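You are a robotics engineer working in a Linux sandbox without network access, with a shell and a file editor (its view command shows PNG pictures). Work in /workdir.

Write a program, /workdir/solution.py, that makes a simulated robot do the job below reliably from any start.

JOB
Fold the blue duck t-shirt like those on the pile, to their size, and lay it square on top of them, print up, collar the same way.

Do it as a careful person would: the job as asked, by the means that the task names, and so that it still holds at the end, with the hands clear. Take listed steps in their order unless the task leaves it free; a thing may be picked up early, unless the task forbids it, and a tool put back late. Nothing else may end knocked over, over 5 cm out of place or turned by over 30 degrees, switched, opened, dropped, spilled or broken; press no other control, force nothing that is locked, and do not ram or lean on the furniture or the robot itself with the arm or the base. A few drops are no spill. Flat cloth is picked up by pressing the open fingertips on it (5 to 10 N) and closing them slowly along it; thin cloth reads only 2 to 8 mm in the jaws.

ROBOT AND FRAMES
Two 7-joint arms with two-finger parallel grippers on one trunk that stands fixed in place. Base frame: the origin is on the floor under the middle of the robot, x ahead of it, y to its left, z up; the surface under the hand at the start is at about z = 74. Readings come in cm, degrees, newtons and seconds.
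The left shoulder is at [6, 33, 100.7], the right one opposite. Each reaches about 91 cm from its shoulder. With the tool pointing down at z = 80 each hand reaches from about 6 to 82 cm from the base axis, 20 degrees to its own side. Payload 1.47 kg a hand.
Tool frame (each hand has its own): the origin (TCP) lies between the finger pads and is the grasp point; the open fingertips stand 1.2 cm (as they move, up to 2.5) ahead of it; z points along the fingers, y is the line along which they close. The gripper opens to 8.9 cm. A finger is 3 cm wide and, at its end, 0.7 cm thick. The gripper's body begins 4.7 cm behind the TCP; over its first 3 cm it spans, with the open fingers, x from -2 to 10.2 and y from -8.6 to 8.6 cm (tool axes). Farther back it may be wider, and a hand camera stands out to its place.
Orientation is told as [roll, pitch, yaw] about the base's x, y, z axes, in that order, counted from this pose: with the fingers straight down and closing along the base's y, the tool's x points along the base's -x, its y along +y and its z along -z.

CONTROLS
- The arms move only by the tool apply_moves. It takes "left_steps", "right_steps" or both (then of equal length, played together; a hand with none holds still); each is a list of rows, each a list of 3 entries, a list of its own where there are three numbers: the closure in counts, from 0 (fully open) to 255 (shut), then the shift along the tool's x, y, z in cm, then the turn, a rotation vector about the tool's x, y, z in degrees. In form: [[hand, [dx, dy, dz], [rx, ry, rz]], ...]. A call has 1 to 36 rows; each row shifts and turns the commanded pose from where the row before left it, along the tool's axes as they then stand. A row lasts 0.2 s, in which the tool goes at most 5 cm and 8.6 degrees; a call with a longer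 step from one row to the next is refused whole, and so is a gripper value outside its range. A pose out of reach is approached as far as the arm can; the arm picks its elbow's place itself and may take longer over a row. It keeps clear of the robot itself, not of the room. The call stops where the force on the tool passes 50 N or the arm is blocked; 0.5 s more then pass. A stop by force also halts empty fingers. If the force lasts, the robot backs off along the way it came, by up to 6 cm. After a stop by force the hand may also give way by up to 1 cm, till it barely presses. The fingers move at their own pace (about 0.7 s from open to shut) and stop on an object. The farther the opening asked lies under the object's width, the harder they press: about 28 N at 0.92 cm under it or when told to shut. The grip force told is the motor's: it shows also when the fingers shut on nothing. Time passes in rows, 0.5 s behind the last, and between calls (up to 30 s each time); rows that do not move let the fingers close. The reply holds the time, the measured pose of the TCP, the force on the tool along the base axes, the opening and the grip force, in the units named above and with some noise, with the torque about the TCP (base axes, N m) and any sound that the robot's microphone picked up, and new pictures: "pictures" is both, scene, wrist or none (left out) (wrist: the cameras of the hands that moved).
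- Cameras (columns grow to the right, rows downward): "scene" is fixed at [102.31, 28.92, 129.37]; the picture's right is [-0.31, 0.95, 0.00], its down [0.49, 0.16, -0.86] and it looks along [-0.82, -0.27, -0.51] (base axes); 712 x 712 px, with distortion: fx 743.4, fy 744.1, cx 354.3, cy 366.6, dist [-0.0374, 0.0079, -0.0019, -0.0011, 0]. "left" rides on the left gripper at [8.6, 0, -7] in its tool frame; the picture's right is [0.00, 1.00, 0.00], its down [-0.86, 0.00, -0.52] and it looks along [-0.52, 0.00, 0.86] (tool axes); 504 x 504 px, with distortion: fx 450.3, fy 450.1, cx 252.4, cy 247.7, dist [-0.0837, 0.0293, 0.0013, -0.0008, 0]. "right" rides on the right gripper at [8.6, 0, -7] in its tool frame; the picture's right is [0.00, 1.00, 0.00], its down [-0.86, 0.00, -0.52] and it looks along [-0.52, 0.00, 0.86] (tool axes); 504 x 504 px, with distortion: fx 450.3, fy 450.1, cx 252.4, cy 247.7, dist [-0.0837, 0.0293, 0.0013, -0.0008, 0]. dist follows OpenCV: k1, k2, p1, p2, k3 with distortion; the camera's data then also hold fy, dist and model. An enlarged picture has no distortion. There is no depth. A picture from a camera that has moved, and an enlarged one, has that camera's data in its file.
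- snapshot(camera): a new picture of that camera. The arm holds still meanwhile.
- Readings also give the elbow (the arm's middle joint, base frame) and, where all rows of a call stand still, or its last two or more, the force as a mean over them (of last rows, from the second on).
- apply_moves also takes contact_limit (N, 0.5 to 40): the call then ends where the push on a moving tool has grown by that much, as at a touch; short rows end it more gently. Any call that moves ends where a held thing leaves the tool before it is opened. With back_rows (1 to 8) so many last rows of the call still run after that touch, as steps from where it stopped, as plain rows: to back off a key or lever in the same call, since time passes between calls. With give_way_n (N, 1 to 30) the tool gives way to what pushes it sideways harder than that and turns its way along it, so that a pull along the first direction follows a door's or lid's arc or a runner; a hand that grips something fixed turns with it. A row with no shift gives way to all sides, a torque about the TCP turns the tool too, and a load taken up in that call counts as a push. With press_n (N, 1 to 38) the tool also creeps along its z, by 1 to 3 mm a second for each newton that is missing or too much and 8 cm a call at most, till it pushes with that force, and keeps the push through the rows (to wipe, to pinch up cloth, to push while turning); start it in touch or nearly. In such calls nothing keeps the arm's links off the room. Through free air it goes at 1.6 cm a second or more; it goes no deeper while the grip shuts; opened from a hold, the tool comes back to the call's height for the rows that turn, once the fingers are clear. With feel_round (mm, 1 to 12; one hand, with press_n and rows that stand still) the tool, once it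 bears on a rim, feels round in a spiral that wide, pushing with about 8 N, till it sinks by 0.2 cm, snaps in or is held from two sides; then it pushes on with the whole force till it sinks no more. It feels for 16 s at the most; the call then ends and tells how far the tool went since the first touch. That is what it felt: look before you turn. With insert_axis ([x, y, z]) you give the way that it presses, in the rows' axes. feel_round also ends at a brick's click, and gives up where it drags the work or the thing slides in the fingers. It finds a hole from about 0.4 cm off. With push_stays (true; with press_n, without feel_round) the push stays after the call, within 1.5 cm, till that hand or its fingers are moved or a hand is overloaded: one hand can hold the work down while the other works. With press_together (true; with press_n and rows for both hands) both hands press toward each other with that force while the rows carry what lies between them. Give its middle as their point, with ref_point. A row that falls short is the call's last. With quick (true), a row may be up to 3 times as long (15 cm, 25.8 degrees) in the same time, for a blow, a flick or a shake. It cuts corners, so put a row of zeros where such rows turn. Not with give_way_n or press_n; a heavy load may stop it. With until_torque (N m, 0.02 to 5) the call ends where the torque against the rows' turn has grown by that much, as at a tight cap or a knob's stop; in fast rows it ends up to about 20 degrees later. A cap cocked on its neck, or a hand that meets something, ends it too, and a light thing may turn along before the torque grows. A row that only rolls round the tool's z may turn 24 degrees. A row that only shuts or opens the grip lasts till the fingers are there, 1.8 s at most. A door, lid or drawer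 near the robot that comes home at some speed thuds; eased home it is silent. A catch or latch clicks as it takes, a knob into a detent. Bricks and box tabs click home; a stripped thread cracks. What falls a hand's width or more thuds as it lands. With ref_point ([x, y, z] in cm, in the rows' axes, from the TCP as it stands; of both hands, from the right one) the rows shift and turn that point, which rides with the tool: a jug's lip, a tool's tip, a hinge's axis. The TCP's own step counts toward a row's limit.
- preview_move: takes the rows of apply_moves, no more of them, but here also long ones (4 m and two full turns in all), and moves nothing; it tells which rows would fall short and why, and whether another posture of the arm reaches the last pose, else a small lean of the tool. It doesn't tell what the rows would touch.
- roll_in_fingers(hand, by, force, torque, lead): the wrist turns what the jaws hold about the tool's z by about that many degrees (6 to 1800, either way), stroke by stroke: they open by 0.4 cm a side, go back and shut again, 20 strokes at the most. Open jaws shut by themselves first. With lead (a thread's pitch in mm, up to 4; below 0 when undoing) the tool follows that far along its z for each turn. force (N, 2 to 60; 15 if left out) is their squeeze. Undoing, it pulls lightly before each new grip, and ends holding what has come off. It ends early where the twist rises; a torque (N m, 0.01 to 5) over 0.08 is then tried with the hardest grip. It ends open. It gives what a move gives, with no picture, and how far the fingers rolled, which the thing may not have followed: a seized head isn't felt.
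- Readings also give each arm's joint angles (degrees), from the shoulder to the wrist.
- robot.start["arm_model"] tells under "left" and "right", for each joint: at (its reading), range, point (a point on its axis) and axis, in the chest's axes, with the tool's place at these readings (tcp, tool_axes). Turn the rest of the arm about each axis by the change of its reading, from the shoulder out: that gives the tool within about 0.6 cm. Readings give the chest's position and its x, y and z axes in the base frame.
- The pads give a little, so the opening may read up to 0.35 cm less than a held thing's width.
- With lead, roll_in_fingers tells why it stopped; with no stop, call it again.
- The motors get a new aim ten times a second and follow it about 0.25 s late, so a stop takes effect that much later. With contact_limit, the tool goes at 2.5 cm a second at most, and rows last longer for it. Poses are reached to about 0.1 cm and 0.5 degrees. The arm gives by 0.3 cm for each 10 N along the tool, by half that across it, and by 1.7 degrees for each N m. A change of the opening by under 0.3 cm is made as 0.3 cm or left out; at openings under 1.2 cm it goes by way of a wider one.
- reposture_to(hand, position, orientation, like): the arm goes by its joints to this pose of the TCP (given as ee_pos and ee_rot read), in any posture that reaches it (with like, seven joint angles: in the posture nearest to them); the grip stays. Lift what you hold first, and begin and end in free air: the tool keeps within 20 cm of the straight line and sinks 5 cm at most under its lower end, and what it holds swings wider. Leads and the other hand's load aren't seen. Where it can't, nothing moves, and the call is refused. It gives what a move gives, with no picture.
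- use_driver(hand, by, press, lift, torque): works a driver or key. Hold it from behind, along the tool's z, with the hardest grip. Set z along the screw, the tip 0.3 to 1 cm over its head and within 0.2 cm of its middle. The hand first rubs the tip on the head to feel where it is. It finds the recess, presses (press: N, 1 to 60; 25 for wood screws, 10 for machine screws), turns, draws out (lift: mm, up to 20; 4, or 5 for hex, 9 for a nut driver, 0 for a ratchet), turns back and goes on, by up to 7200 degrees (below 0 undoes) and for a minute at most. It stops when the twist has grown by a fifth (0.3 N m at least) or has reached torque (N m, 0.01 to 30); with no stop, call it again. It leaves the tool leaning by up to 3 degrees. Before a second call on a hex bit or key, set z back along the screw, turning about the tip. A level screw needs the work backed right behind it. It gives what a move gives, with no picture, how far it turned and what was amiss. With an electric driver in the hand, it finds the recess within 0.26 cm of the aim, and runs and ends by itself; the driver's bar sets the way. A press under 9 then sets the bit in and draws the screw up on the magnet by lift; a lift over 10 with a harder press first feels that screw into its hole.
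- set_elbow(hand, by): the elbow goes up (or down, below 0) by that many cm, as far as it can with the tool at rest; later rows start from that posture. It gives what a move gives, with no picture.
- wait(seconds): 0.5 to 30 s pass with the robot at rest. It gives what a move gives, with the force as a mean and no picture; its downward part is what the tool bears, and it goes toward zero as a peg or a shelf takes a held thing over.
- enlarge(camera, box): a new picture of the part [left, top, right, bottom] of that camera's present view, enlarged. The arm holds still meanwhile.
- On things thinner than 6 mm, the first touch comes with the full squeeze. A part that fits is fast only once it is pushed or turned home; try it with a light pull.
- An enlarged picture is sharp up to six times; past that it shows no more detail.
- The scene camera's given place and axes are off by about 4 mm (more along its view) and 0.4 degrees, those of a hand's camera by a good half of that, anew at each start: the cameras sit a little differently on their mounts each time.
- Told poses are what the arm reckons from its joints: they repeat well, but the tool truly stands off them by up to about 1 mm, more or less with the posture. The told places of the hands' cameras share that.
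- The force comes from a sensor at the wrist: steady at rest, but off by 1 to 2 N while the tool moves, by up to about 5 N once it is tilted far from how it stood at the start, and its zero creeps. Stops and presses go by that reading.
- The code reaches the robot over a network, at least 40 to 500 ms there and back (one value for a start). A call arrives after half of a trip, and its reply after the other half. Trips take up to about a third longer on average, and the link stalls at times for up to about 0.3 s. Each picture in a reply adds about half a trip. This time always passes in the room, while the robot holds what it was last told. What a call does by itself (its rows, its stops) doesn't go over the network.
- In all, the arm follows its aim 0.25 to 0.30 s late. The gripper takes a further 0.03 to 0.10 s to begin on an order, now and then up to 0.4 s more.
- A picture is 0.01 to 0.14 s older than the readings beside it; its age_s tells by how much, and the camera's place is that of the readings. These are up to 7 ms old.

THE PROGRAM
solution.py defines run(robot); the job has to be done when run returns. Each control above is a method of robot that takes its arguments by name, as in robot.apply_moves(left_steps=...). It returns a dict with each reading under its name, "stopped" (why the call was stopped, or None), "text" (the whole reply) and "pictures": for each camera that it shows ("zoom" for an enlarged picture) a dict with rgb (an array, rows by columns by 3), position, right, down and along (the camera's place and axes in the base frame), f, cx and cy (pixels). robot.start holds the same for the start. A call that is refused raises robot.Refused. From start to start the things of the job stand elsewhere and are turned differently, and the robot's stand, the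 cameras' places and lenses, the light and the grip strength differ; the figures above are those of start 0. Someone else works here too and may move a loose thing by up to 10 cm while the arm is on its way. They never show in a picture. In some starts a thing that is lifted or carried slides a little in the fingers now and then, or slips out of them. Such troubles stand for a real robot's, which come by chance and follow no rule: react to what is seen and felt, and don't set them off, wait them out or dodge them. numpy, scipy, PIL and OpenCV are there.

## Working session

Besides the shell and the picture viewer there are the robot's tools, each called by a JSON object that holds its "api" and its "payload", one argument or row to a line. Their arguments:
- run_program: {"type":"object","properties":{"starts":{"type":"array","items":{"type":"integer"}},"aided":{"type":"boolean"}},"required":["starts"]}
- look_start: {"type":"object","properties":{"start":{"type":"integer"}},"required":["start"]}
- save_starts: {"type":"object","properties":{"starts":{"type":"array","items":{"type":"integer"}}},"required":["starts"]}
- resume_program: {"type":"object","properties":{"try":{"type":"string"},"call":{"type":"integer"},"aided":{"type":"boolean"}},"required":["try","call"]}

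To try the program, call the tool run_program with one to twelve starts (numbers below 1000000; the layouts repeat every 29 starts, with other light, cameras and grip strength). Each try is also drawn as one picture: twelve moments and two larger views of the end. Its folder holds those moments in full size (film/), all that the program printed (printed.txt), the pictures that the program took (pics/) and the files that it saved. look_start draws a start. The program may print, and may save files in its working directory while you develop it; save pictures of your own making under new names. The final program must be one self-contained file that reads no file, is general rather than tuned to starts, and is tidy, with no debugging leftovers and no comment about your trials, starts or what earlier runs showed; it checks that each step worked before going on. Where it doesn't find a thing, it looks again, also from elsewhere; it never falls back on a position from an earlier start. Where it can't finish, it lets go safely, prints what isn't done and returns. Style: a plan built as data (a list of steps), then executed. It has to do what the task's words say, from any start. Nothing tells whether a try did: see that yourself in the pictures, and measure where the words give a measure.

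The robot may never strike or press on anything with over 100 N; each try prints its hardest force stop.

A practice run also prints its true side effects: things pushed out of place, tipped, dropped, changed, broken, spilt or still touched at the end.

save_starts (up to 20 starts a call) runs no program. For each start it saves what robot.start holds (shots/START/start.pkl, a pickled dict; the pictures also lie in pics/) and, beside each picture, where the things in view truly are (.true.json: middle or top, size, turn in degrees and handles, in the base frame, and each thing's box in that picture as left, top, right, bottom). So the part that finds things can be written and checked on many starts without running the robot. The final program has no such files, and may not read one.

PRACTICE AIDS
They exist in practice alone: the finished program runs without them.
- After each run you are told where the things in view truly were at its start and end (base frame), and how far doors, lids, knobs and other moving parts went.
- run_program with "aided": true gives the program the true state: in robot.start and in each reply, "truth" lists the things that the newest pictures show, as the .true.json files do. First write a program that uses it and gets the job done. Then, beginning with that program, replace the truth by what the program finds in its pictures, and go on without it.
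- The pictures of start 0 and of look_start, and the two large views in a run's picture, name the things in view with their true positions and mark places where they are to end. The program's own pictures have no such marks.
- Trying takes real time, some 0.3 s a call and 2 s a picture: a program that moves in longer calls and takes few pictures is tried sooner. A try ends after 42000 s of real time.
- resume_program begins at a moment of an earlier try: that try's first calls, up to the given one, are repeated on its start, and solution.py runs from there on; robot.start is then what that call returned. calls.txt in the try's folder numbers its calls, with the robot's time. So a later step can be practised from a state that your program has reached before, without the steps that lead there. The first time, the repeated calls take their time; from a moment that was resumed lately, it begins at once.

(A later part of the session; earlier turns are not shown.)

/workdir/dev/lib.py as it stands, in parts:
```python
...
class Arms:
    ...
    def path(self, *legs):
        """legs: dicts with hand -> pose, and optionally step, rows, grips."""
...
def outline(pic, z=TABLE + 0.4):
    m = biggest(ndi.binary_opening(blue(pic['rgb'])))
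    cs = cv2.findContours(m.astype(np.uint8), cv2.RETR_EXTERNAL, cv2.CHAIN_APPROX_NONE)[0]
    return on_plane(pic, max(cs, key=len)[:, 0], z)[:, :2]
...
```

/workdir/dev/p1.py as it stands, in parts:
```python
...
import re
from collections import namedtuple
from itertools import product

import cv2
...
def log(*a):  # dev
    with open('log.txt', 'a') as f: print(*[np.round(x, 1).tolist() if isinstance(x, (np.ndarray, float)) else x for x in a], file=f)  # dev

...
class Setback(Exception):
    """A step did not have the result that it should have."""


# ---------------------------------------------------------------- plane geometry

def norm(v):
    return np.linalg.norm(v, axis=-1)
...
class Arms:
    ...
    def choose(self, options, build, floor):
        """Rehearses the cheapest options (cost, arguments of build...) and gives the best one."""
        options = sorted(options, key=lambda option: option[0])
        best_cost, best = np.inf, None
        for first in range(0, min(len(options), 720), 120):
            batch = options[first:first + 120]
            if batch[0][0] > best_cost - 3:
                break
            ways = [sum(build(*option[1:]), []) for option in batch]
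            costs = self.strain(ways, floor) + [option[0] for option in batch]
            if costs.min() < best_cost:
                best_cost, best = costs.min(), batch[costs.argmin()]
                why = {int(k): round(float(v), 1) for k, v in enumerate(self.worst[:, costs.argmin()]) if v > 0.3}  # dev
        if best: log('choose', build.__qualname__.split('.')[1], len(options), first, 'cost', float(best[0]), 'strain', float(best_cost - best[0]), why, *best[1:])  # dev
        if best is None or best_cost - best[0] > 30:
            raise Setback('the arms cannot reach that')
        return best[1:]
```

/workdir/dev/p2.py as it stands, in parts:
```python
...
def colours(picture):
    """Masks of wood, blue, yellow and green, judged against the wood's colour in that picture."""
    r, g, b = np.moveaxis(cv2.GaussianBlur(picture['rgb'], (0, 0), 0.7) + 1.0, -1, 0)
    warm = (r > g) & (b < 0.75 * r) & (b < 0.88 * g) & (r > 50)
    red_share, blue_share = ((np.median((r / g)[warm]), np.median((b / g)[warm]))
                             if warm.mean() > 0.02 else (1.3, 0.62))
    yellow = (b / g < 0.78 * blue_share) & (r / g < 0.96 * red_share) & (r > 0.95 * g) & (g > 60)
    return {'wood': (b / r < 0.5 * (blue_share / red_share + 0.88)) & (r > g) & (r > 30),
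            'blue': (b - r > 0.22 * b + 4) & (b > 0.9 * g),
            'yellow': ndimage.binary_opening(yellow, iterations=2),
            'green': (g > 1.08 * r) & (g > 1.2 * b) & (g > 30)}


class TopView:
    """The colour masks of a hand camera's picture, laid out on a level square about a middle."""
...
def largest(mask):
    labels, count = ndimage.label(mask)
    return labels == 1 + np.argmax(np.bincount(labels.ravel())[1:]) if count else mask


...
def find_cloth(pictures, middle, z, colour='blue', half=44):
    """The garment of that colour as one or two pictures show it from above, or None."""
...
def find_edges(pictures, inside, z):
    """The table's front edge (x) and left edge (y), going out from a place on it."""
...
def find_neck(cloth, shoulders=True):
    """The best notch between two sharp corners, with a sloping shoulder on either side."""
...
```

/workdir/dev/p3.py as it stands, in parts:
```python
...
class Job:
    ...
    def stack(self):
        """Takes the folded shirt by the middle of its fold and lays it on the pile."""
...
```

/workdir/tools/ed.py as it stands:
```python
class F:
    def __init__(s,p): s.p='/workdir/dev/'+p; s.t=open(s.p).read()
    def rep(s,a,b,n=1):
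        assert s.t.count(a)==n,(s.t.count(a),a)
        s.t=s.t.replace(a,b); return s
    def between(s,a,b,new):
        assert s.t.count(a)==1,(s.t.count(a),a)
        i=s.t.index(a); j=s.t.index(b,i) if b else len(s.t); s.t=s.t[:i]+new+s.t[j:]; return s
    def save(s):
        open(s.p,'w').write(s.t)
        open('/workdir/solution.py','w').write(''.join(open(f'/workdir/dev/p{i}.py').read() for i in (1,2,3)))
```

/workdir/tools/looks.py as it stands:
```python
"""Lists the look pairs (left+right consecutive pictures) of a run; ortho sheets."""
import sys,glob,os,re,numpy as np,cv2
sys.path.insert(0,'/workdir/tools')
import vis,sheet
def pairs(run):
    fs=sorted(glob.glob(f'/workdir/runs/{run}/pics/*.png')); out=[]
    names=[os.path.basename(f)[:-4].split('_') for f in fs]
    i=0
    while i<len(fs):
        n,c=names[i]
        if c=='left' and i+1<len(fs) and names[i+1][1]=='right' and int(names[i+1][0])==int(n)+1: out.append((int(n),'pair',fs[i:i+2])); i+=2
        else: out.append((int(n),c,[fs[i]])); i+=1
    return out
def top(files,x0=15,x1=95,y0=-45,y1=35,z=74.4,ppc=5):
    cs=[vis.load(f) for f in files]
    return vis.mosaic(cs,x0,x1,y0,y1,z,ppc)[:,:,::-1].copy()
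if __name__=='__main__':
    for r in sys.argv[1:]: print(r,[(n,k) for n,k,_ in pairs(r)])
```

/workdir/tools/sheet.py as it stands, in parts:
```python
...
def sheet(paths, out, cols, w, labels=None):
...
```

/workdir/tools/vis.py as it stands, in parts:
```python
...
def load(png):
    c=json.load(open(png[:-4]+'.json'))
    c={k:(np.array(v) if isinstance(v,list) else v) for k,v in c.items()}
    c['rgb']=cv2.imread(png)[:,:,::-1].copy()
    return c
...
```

```bash
cd /workdir; cat > tmp/c1.py <<'EOF'
import sys; sys.path[:0]=['/workdir/tools','/workdir']
import looks,vis,numpy as np,cv2,solution as S
for s,n in ((0,136),(3,138),(6,83),(10,136),(11,138),(13,111),(20,117),(8,114),(2,113),(1,83),(16,10),(5,10)):
    P={n:f for n,k,f in looks.pairs(f'018_start{s}')}
    for f in P[n]:
        c=vis.load(f); r,g,b=np.moveaxis(cv2.GaussianBlur(c['rgb'],(0,0),.7)+1.,-1,0)
        m=S.colours(c)
        blue=S.largest(m['blue' if n>10 else 'green']); full=S.ndimage.binary_fill_holes(S.ndimage.binary_closing(blue,iterations=12))
        hole=S.ndimage.binary_erosion(S.largest(full&(r>g)&(g>1.2*b)),iterations=2)
        warm=(r>g)&(b<.75*r)&(b<.88*g)&(r>50)
        wood=warm&~S.ndimage.binary_dilation(full,iterations=4)
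        hue=(g-b)/np.maximum(r-b,1); sat=b/g
        h0,s0=np.median(hue[warm]),np.median(sat[warm])
        p=lambda v,k,q=[1,50,99]:np.round(np.percentile(v[k],q),2)
        print(s,f[-9:],'h0 %.2f s0 %.2f'%(h0,s0),'wood dh',p(hue-h0,wood),'s',p(sat/s0,wood),'| duck dh',p(hue-h0,hole,[5,50,95]),'s',p(sat/s0,hole,[5,50,95]))
EOF
python3 tmp/c1.py
```

```text
0 _left.png h0 0.62 s0 0.68 wood dh [-0.07 -0.    0.06] s [0.89 1.   1.15] | duck dh [0.18 0.2  0.23] s [0.57 0.65 0.84]
0 right.png h0 0.54 s0 0.65 wood dh [-0.05 -0.    0.04] s [0.89 1.   1.25] | duck dh [0.17 0.2  0.21] s [0.57 0.64 0.9 ]
3 _left.png h0 0.57 s0 0.71 wood dh [-0.06 -0.    0.04] s [0.9  1.   1.17] | duck dh [0.18 0.2  0.3 ] s [0.58 0.65 0.85]
3 right.png h0 0.52 s0 0.66 wood dh [-0.08 -0.    0.03] s [0.89 1.   1.3 ] | duck dh [0.15 0.19 0.21] s [0.56 0.64 0.89]
6 _left.png h0 0.61 s0 0.69 wood dh [-0.08 -0.    0.12] s [0.87 1.   1.17] | duck dh [0.18 0.21 0.23] s [0.65 0.67 0.87]
6 right.png h0 0.57 s0 0.68 wood dh [-0.09 -0.    0.2 ] s [0.87 1.   1.25] | duck dh [0.17 0.2  0.21] s [0.63 0.65 0.87]
10 _left.png h0 0.55 s0 0.72 wood dh [-0.07 -0.    0.03] s [0.9  1.   1.16] | duck dh [0.17 0.2  0.21] s [0.53 0.59 0.8 ]
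10 right.png h0 0.56 s0 0.73 wood dh [-0.06 -0.    0.03] s [0.9  1.   1.13] | duck dh [0.18 0.21 0.22] s [0.55 0.6  0.81]
11 _left.png h0 0.54 s0 0.70 wood dh [-0.07 -0.    0.02] s [0.9 1.  1.2] | duck dh [0.17 0.2  0.22] s [0.59 0.65 0.86]
11 right.png h0 0.55 s0 0.70 wood dh [-0.06 -0.    0.04] s [0.91 1.   1.13] | duck dh [0.18 0.21 0.23] s [0.59 0.64 0.86]
13 _left.png h0 0.57 s0 0.70 wood dh [-0.06  0.    0.24] s [0.91 1.   1.12] | duck dh [0.17 0.2  0.27] s [0.58 0.62 0.84]
13 right.png h0 0.57 s0 0.68 wood dh [-0.07 -0.    0.06] s [0.89 1.   1.17] | duck dh [0.16 0.19 0.22] s [0.55 0.6  0.85]
20 _left.png h0 0.56 s0 0.67 wood dh [-0.08 -0.    0.08] s [0.84 1.   1.24] | duck dh [0.16 0.21 0.22] s [0.64 0.67 0.89]
20 right.png h0 0.57 s0 0.71 wood dh [-0.1  -0.    0.08] s [0.86 1.   1.16] | duck dh [0.18 0.23 0.25] s [0.61 0.68 0.85]
8 _left.png h0 0.62 s0 0.69 wood dh [-0.07 -0.    0.03] s [0.88 1.   1.16] | duck dh [0.15 0.2  0.22] s [0.6  0.66 0.83]
8 right.png h0 0.59 s0 0.68 wood dh [-0.06  0.    0.03] s [0.89 1.   1.23] | duck dh [0.15 0.19 0.21] s [0.62 0.67 0.85]
2 _left.png h0 0.56 s0 0.65 wood dh [-0.06 -0.    0.05] s [0.86 1.   1.28] | duck dh [0.19 0.22 0.23] s [0.67 0.7  0.89]
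2 right.png h0 0.55 s0 0.66 wood dh [-0.06 -0.    0.04] s [0.89 1.   1.23] | duck dh [0.19 0.21 0.23] s [0.67 0.69 0.89]
1 _left.png h0 0.55 s0 0.69 wood dh [-0.06 -0.    0.03] s [0.91 1.   1.19] | duck dh [0.19 0.22 0.23] s [0.6  0.65 0.84]
1 right.png h0 0.55 s0 0.71 wood dh [-0.06 -0.    0.03] s [0.91 1.   1.14] | duck dh [0.19 0.22 0.23] s [0.61 0.65 0.83]
16 right.png h0 0.54 s0 0.63 wood dh [-0.05 -0.    0.05] s [0.9  1.   1.19] | duck dh [0.22 0.24 0.28] s [0.55 0.58 0.66]
5 right.png h0 0.51 s0 0.62 wood dh [-0.04 -0.    0.05] s [0.9  1.   1.32] | duck dh [0.22 0.23 0.28] s [0.53 0.56 0.65]
```

```bash
cd /workdir; cat > tmp/n1.py <<'EOF'
import sys,pickle; sys.path[:0]=['/workdir/tools','/workdir']
import looks,vis,sheet,numpy as np,cv2,solution as S
L={0:[68,98],1:[69],2:[70,100],3:[70,99],5:[70,101],6:[69],8:[71,101],10:[67,98],11:[69,100],13:[69],16:[68,97],20:[75]}
C={};ims=[];labs=[]
for s,ns in L.items():
    P={n:f for n,k,f in looks.pairs(f'018_start{s}') if k=='pair'}
    for i,n in enumerate(ns):
        c=S.find_cloth([vis.load(f) for f in P[n]],np.array([50.,-5]),74.4); C[f'{s}-{i+1}']=tuple(c)
        if f'{s}-{i+1}' in ('0-1','8-1','11-1','8-2','1-1','6-1','13-1','0-2'):
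            k=S.find_neck(c); x,y=c.middle+[5,14]
            im=looks.top(P[n][:1],x-16,x+16,y-16,y+16,ppc=12.5)
            px=lambda p:np.int32(np.stack([(y+16-p[...,1])*12.5,(x+16-p[...,0])*12.5],-1))
            cv2.polylines(im,[px(c.outline)],True,(255,255,255),1)
            if k.ends: [cv2.circle(im,tuple(px(c.outline[e]).tolist()),4,(0,0,255),-1) for e in k.ends]
            ims.append(im); labs.append(f'{s}-{i+1} {k.misfit:.1f}')
pickle.dump(C,open('/workdir/tmp/diags.pkl','wb'))
sheet.sheet(ims,'/workdir/tmp/a.png',4,400,labs)
EOF
python3 tmp/n1.py
```

```text
(no output)
```

View /workdir/tmp/a.png

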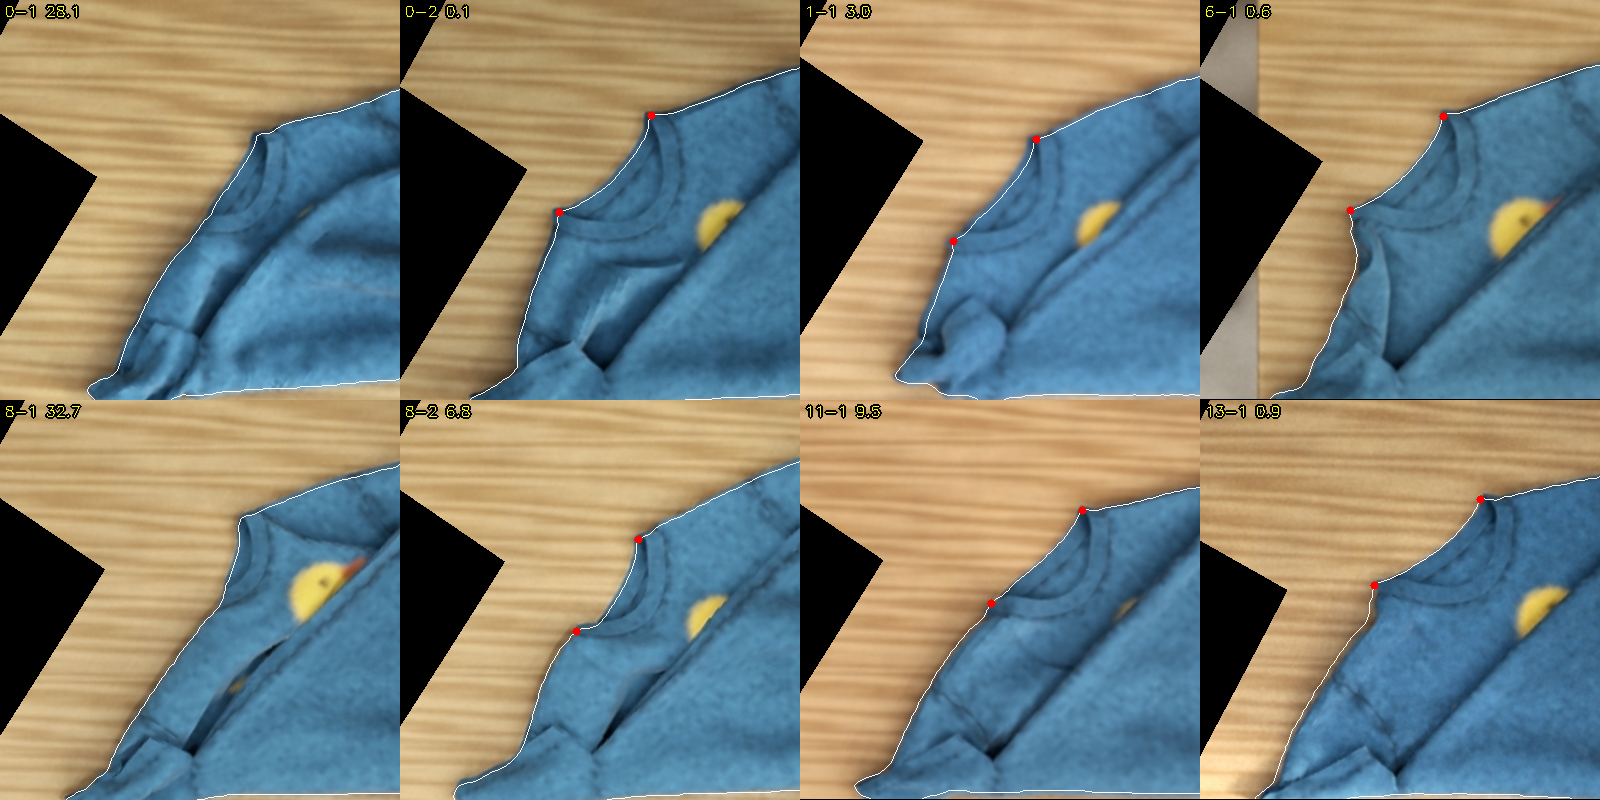

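```bash
cd /workdir; grep -n "arm_model" dev/*.py tools/*.py | head; tail -30 dev/e8.py; sed -n 60,100p runs/018_start13/calls.txt | cut -c1-140; ls runs/016_start1 runs/018_start13; sed -n '/STEP lay it on/,/STEP slide/p' runs/018_start20/log.txt | cut -c1-200;  sed -n '/STEP lay it on/,/STEP slide/p' runs/018_start11/log.txt | cut -c1-200
```

```text
dev/k1.py:5:    keep = lambda r: {k: v for k, v in r.items() if k not in ('pictures', 'arm_model')}
dev/k1.py:12:    data.append(('start', robot.start['arm_model'], keep(robot.start)))
dev/p1.py:223:        self.chains = {hand: Chain(robot.start['arm_model'][hand], chest) for hand in HANDS}
tools/mock.py:24:        s.c={h:Chain(s.start['arm_model'][h]) for h in SH}
    def at(p, psi, s, z, th=0): return tips_at(h, [*(p + towards(psi) * s), z], psi - 270, towards(psi) * th)
    a.go({h: at(c, psi, 0, 84), 'step': 3}, {'left': side}, tag='half up', pictures='both')
    a.go({h: at(c, psi, 0, 96), 'step': 3}, {'left': side}, tag='hang', pictures='both')
    def lay(e, psi, z, pre=()):
        end = at(e, psi, 3.6, z + 1.3, 28)
        a.go(*pre, {h: at(e, psi, 21, z + 20)}, {h: at(e, psi, 17, z + 15.5, 4), 'step': 3}, {h: at(e, psi, 7, z + 4.5, 22), 'step': 3}, {h: end, 'rows': 2}, *sweep({h: end}, -towards(psi)), tag='lay')
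    e, psi = np.array([58.0, -5.0]), 20
    lay(e, psi, 74)
    r = look(a, e + towards(psi) * 10, half=12)
    robot.enlarge(camera='right', box=[130, 110, 370, 350])
    Q = outline(r['pictures']['right'], TABLE + 1.2); V = towards(psi); U = towards(psi + 90)
    s, u = (Q - e) @ V, (Q - e) @ U
    mid = (np.percentile(u, 3) + np.percentile(u, 97)) / 2; e0 = s[np.abs(u - mid) < 2].min()
    fill = cv2.contourArea(Q.astype('f')) / np.ptp(s) / np.ptp(u)
    log('packet', e0, s.max(), u.min(), u.max(), fill)
    if fill < 0.78: return
    e = e + V * e0 + U * mid
    def scoop(s, o, th=30):
        q = on_table(h, O, psi - 270, V * th, o, TABLE + 0.05); R = axes_of(q)
        q[:2] = e + V * s - R[:2, 2] * tip_length(o) + V * (o / 2) * np.cos(np.radians(th))
        return q
    square_up(a, h, raised(scoop(-1.5, 5), 20))
    side = view_pose('left', np.array([48, 34, 100.]), [62, -3, 86])
    a.go({h: raised(scoop(-1.5, 5), 8), 'step': 12, 'grips': {h: counts(5)}, 'left': side}, tag='to scoop')
    a.go({h: raised(scoop(-1.2, 5), 1)}, {h: scoop(-0.7, 5), 'rows': 2}, *[{h: scoop(-0.7 + 4 * t, 5 * (1 - t)), 'grips': {h: counts(5 * (1 - t))}} for t in (0.25, 0.5, 0.75, 1)], {'left': side}, tag='shut', pictures='wrist')
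    a.go({h: at(e, psi, 7, 80, 25), 'step': 3}, {h: at(e, psi, 16, 97, 0), 'step': 3}, {'left': side}, tag='hang', pictures='both')
    e = np.array([43.4, -83.5])
    lay(e, 0, 78.3, [{h: at(np.array([60., -35]), 10, 0, 106)}, {h: at(e, 0, 21, 104)}])
    a.go({h: view_pose(h, np.array([48, -78, 112]), [54, -83.5, 80]), 'grips': {h: 0}, 'step': 8}, tag='off', pictures='wrist')
    robot.enlarge(camera='right', box=[100, 100, 400, 400])
60 126.0 s reposture_to
61 128.1 s reposture_to
62 130.4 s apply_moves
63 130.6 s snapshot
64 130.8 s snapshot
65 134.5 s reposture_to
66 136.3 s reposture_to
67 141.0 s apply_moves
68 144.7 s apply_moves
69 144.9 s snapshot
70 152.3 s apply_moves
71 154.5 s reposture_to
72 156.3 s reposture_to
73 157.8 s apply_moves
74 158.0 s snapshot
75 158.2 s snapshot
76 162.7 s reposture_to
77 164.5 s reposture_to
78 169.5 s apply_moves
79 172.7 s apply_moves
80 172.8 s snapshot
81 177.2 s apply_moves
82 180.5 s reposture_to
83 182.2 s reposture_to
84 183.7 s apply_moves
85 183.8 s snapshot
86 184.1 s snapshot
87 185.3 s reposture_to
88 186.4 s reposture_to
89 187.3 s apply_moves
90 187.4 s snapshot
91 187.7 s snapshot
92 190.2 s reposture_to
93 191.9 s reposture_to
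94 196.0 s apply_moves
95 198.8 s apply_moves
96 201.7 s apply_moves
97 204.6 s apply_moves
98 205.6 s apply_moves
99 206.5 s apply_moves
100 207.4 s apply_moves
runs/016_start1:
calls.txt
film
film.png
log.txt
pics
printed.txt
solution.py

runs/018_start13:
calls.txt
film
film.png
log.txt
pics
printed.txt
solution.py
STEP lay it on the pile t 243.1 real 7274
  settle t=247.5 real=7282  L [36.0 42.0 112.5] Fz0 o=8.87 j[-16 -31  -1 119   0  91   0] R [52.6 -8.1 113.9] Fz-1 o=8.87 j[ 36 -18 -10 126  24  31 -19]
choose stack 14 0 cost 0.0 strain 4.9 {8: 4.2, 10: 0.7} -270 0
  settle t=251.5 real=7293  L [36.0 42.0 112.5] Fz0 o=8.87 j[-16 -31  -1 119   0  91   0] R [38.9 -7.3 96.5] Fz-0 o=8.87 j[ 28 -10   9 128   2  62 116]
   t=255.7 real=7505  L [36.0 42.0 112.5] Fz0 o=8.87 j[-16 -31  -1 119   0  91   0] R [49.2 6.2 77.4] Fz10 o=0.95 j[ 53  30 -12 119 -43  12 164]
   t=262.3 real=8055  L [36.0 42.0 112.5] Fz0 o=8.87 j[-16 -31  -1 119   0  91   0] R [52.0 -63.0 106.5] Fz-1 o=0.8 j[-19  15 -17  83   5  83  52]
   t=268.9 real=8368  L [36.0 42.0 112.5] Fz-0 o=8.87 j[-16 -31  -1 119   0  91   0] R [28.0 -68.7 100.6] Fz-0 o=2.99 j[-45 -11 -12 122  -2  69  32]
  settle t=270.2 real=8372  L [36.0 42.0 112.5] Fz0 o=8.87 j[-16 -31  -1 119   0  91   0] R [28.0 -68.7 100.5] Fz-1 o=2.99 j[-45 -11 -12 122  -2  69  32]
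  settle t=272.2 real=8377  L [36.0 42.0 112.5] Fz-0 o=8.87 j[-16 -31  -1 119   0  91   0] R [37.8 -63.1 114.1] Fz-2 o=2.99 j[-49 -31   2 130  11  50  -8]
   t=273.4 real=8380  L [36.0 42.0 112.5] Fz0 o=8.87 j[-16 -30   0 119   0  91   1] R [37.8 -63.1 114.0] Fz-1 o=8.87 j[-49 -31   2 130  11  50  -8]
look [41.8, -62.8] area 358 duck 50 True
box [41.7, -62.6] 0.9 22.5 17.2 bulge 0.9 fill 0.9 notch 2.8 [11.0, -1.6] duck [-4.3, -0.4]
stacked False [-2.1, 0.6] -1.1
STEP slide the tray back t 273.4 real 8386
STEP lay it on the pile t 278.1 real 9146
  settle t=281.0 real=9150  L [36.0 42.1 112.5] Fz0 o=8.84 j[-16 -31  -1 119   0  91   0] R [48.6 -5.7 114.1] Fz-1 o=8.88 j[ 36 -23  -6 131  23  30 -18]
choose stack 14 0 cost 0.0 strain 0.0 {} -270 0
  settle t=283.1 real=9155  L [36.0 42.0 112.5] Fz0 o=8.84 j[-16 -30  -1 119   0  91   0] R [43.8 -13.1 96.5] Fz0 o=8.88 j[ 26  -8   2 126   1  62  31]
   t=286.5 real=9188  L [36.0 42.0 112.5] Fz0 o=8.84 j[-16 -30  -1 119   0  91   0] R [54.1 0.3 77.0] Fz6 o=0.76 j[ 21  32  10 113  39  26  -3]
   t=294.5 real=9329  L [36.0 42.0 112.5] Fz0 o=8.84 j[-16 -30  -1 119   0  91   0] R [61.3 -83.0 106.6] Fz-0 o=0.68 j[-35  41 -28  57  53  68  21]
   t=300.1 real=9423  L [36.0 42.0 112.5] Fz0 o=8.84 j[-16 -30  -1 119   0  91   0] R [32.5 -78.8 101.0] Fz-0 o=2.96 j[-16  14 -50  98  11  72  20]
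  settle t=301.1 real=9425  L [36.0 42.0 112.5] Fz0 o=8.84 j[-16 -30  -1 119   0  91   0] R [32.5 -78.7 100.9] Fz0 o=2.96 j[-16  14 -50  98  11  73  20]
  settle t=303.4 real=9429  L [36.0 42.0 112.5] Fz0 o=8.84 j[-16 -30  -1 119   0  91   0] R [48.0 -83.4 114.0] Fz0 o=2.96 j[-62  12  11  86   6  51  -4]
   t=304.9 real=9432  L [36.0 42.0 112.5] Fz0 o=8.84 j[-16 -30  -1 119   0  91   0] R [48.0 -83.5 114.0] Fz0 o=8.84 j[-62  12  11  86   6  51  -4]
look [54.4, -83.8] area 356 duck 63 True
box [54.6, -83.9] -0.8 22.1 16.9 bulge 0.6 fill 1.0 notch 0.3 [11.1, -1.7] duck [-3.3, -0.3]
stacked True [0.6, -0.5] -2.4
STEP slide the tray back t 304.9 real 9435
```

```bash
cd /workdir; cp -r dev dev_b1; cat > tmp/e1.py <<'EOF'
import sys; sys.path.insert(0,'/workdir/tools')
from ed import F
f=F('p1.py')
f.rep("from collections import namedtuple\n","from collections import namedtuple\nfrom contextlib import suppress\n")
f.rep('''    """A step did not have the result that it should have."""
''','''    """A step did not have the result that it should have."""


class OutOfReach(Setback):
    """A step cannot be begun from where the shirt lies."""
''')
f.rep("raise Setback('the arms cannot reach that')","raise OutOfReach('the arms cannot reach that')")
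f.save()
f=F('p2.py')
f.between("    red_share, blue_share = (","            'blue':",'''    shades = np.stack([(g - b) / np.maximum(r - b, 1), b / g, b / r])
    hue, pale, cool = np.median(shades[:, warm], 1) if warm.mean() > 0.02 else (0.56, 0.68, 0.54)
    yellow = warm & (shades[0] > hue + 0.11) & (shades[1] < 0.86 * pale)
    return {'wood': (b / r < 0.5 * (cool + 0.88)) & (r > g) & (r > 30),
''')
f.save()
EOF
python3 tmp/e1.py; cat > tmp/g1.py <<'EOF'
import sys,re; sys.path[:0]=['/workdir/tools','/workdir']
import looks,vis,sheet,numpy as np,cv2,solution as S
ims=[];labs=[]
for s in (6,13,2,5,3,16,20,10):
    P={n:f for n,k,f in looks.pairs(f'018_start{s}') if k=='pair'}
    t=open(f'/workdir/runs/018_start{s}/log.txt').read()
    x,y,_=eval(re.search(r'tray (\[.*?\])',t).group(1))
    pics=[vis.load(f) for f in P[4]]
    views=[S.TopView(p,np.array([x,y]),50,74) for p in pics]
    wood=sum(v.masks['wood'] for v in views)/np.maximum(sum(v.seen for v in views),1)
    top=S.largest(S.ndimage.binary_opening(wood>.5,iterations=4))
    im=looks.top(P[4],x-50,x+50,y-50,y+50,z=74,ppc=8)
    cs=cv2.findContours(np.uint8(top[::-1,::-1]),cv2.RETR_LIST,cv2.CHAIN_APPROX_NONE)[0]
    cv2.drawContours(im,cs,-1,(0,0,255),2); ims.append(im); labs.append(f's{s} {S.find_edges(pics,np.array([x,y]),74)}')
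sheet.sheet(ims,'/workdir/tmp/a.png',4,400,labs)
EOF
python3 tmp/g1.py
```

```text
(no output)
```

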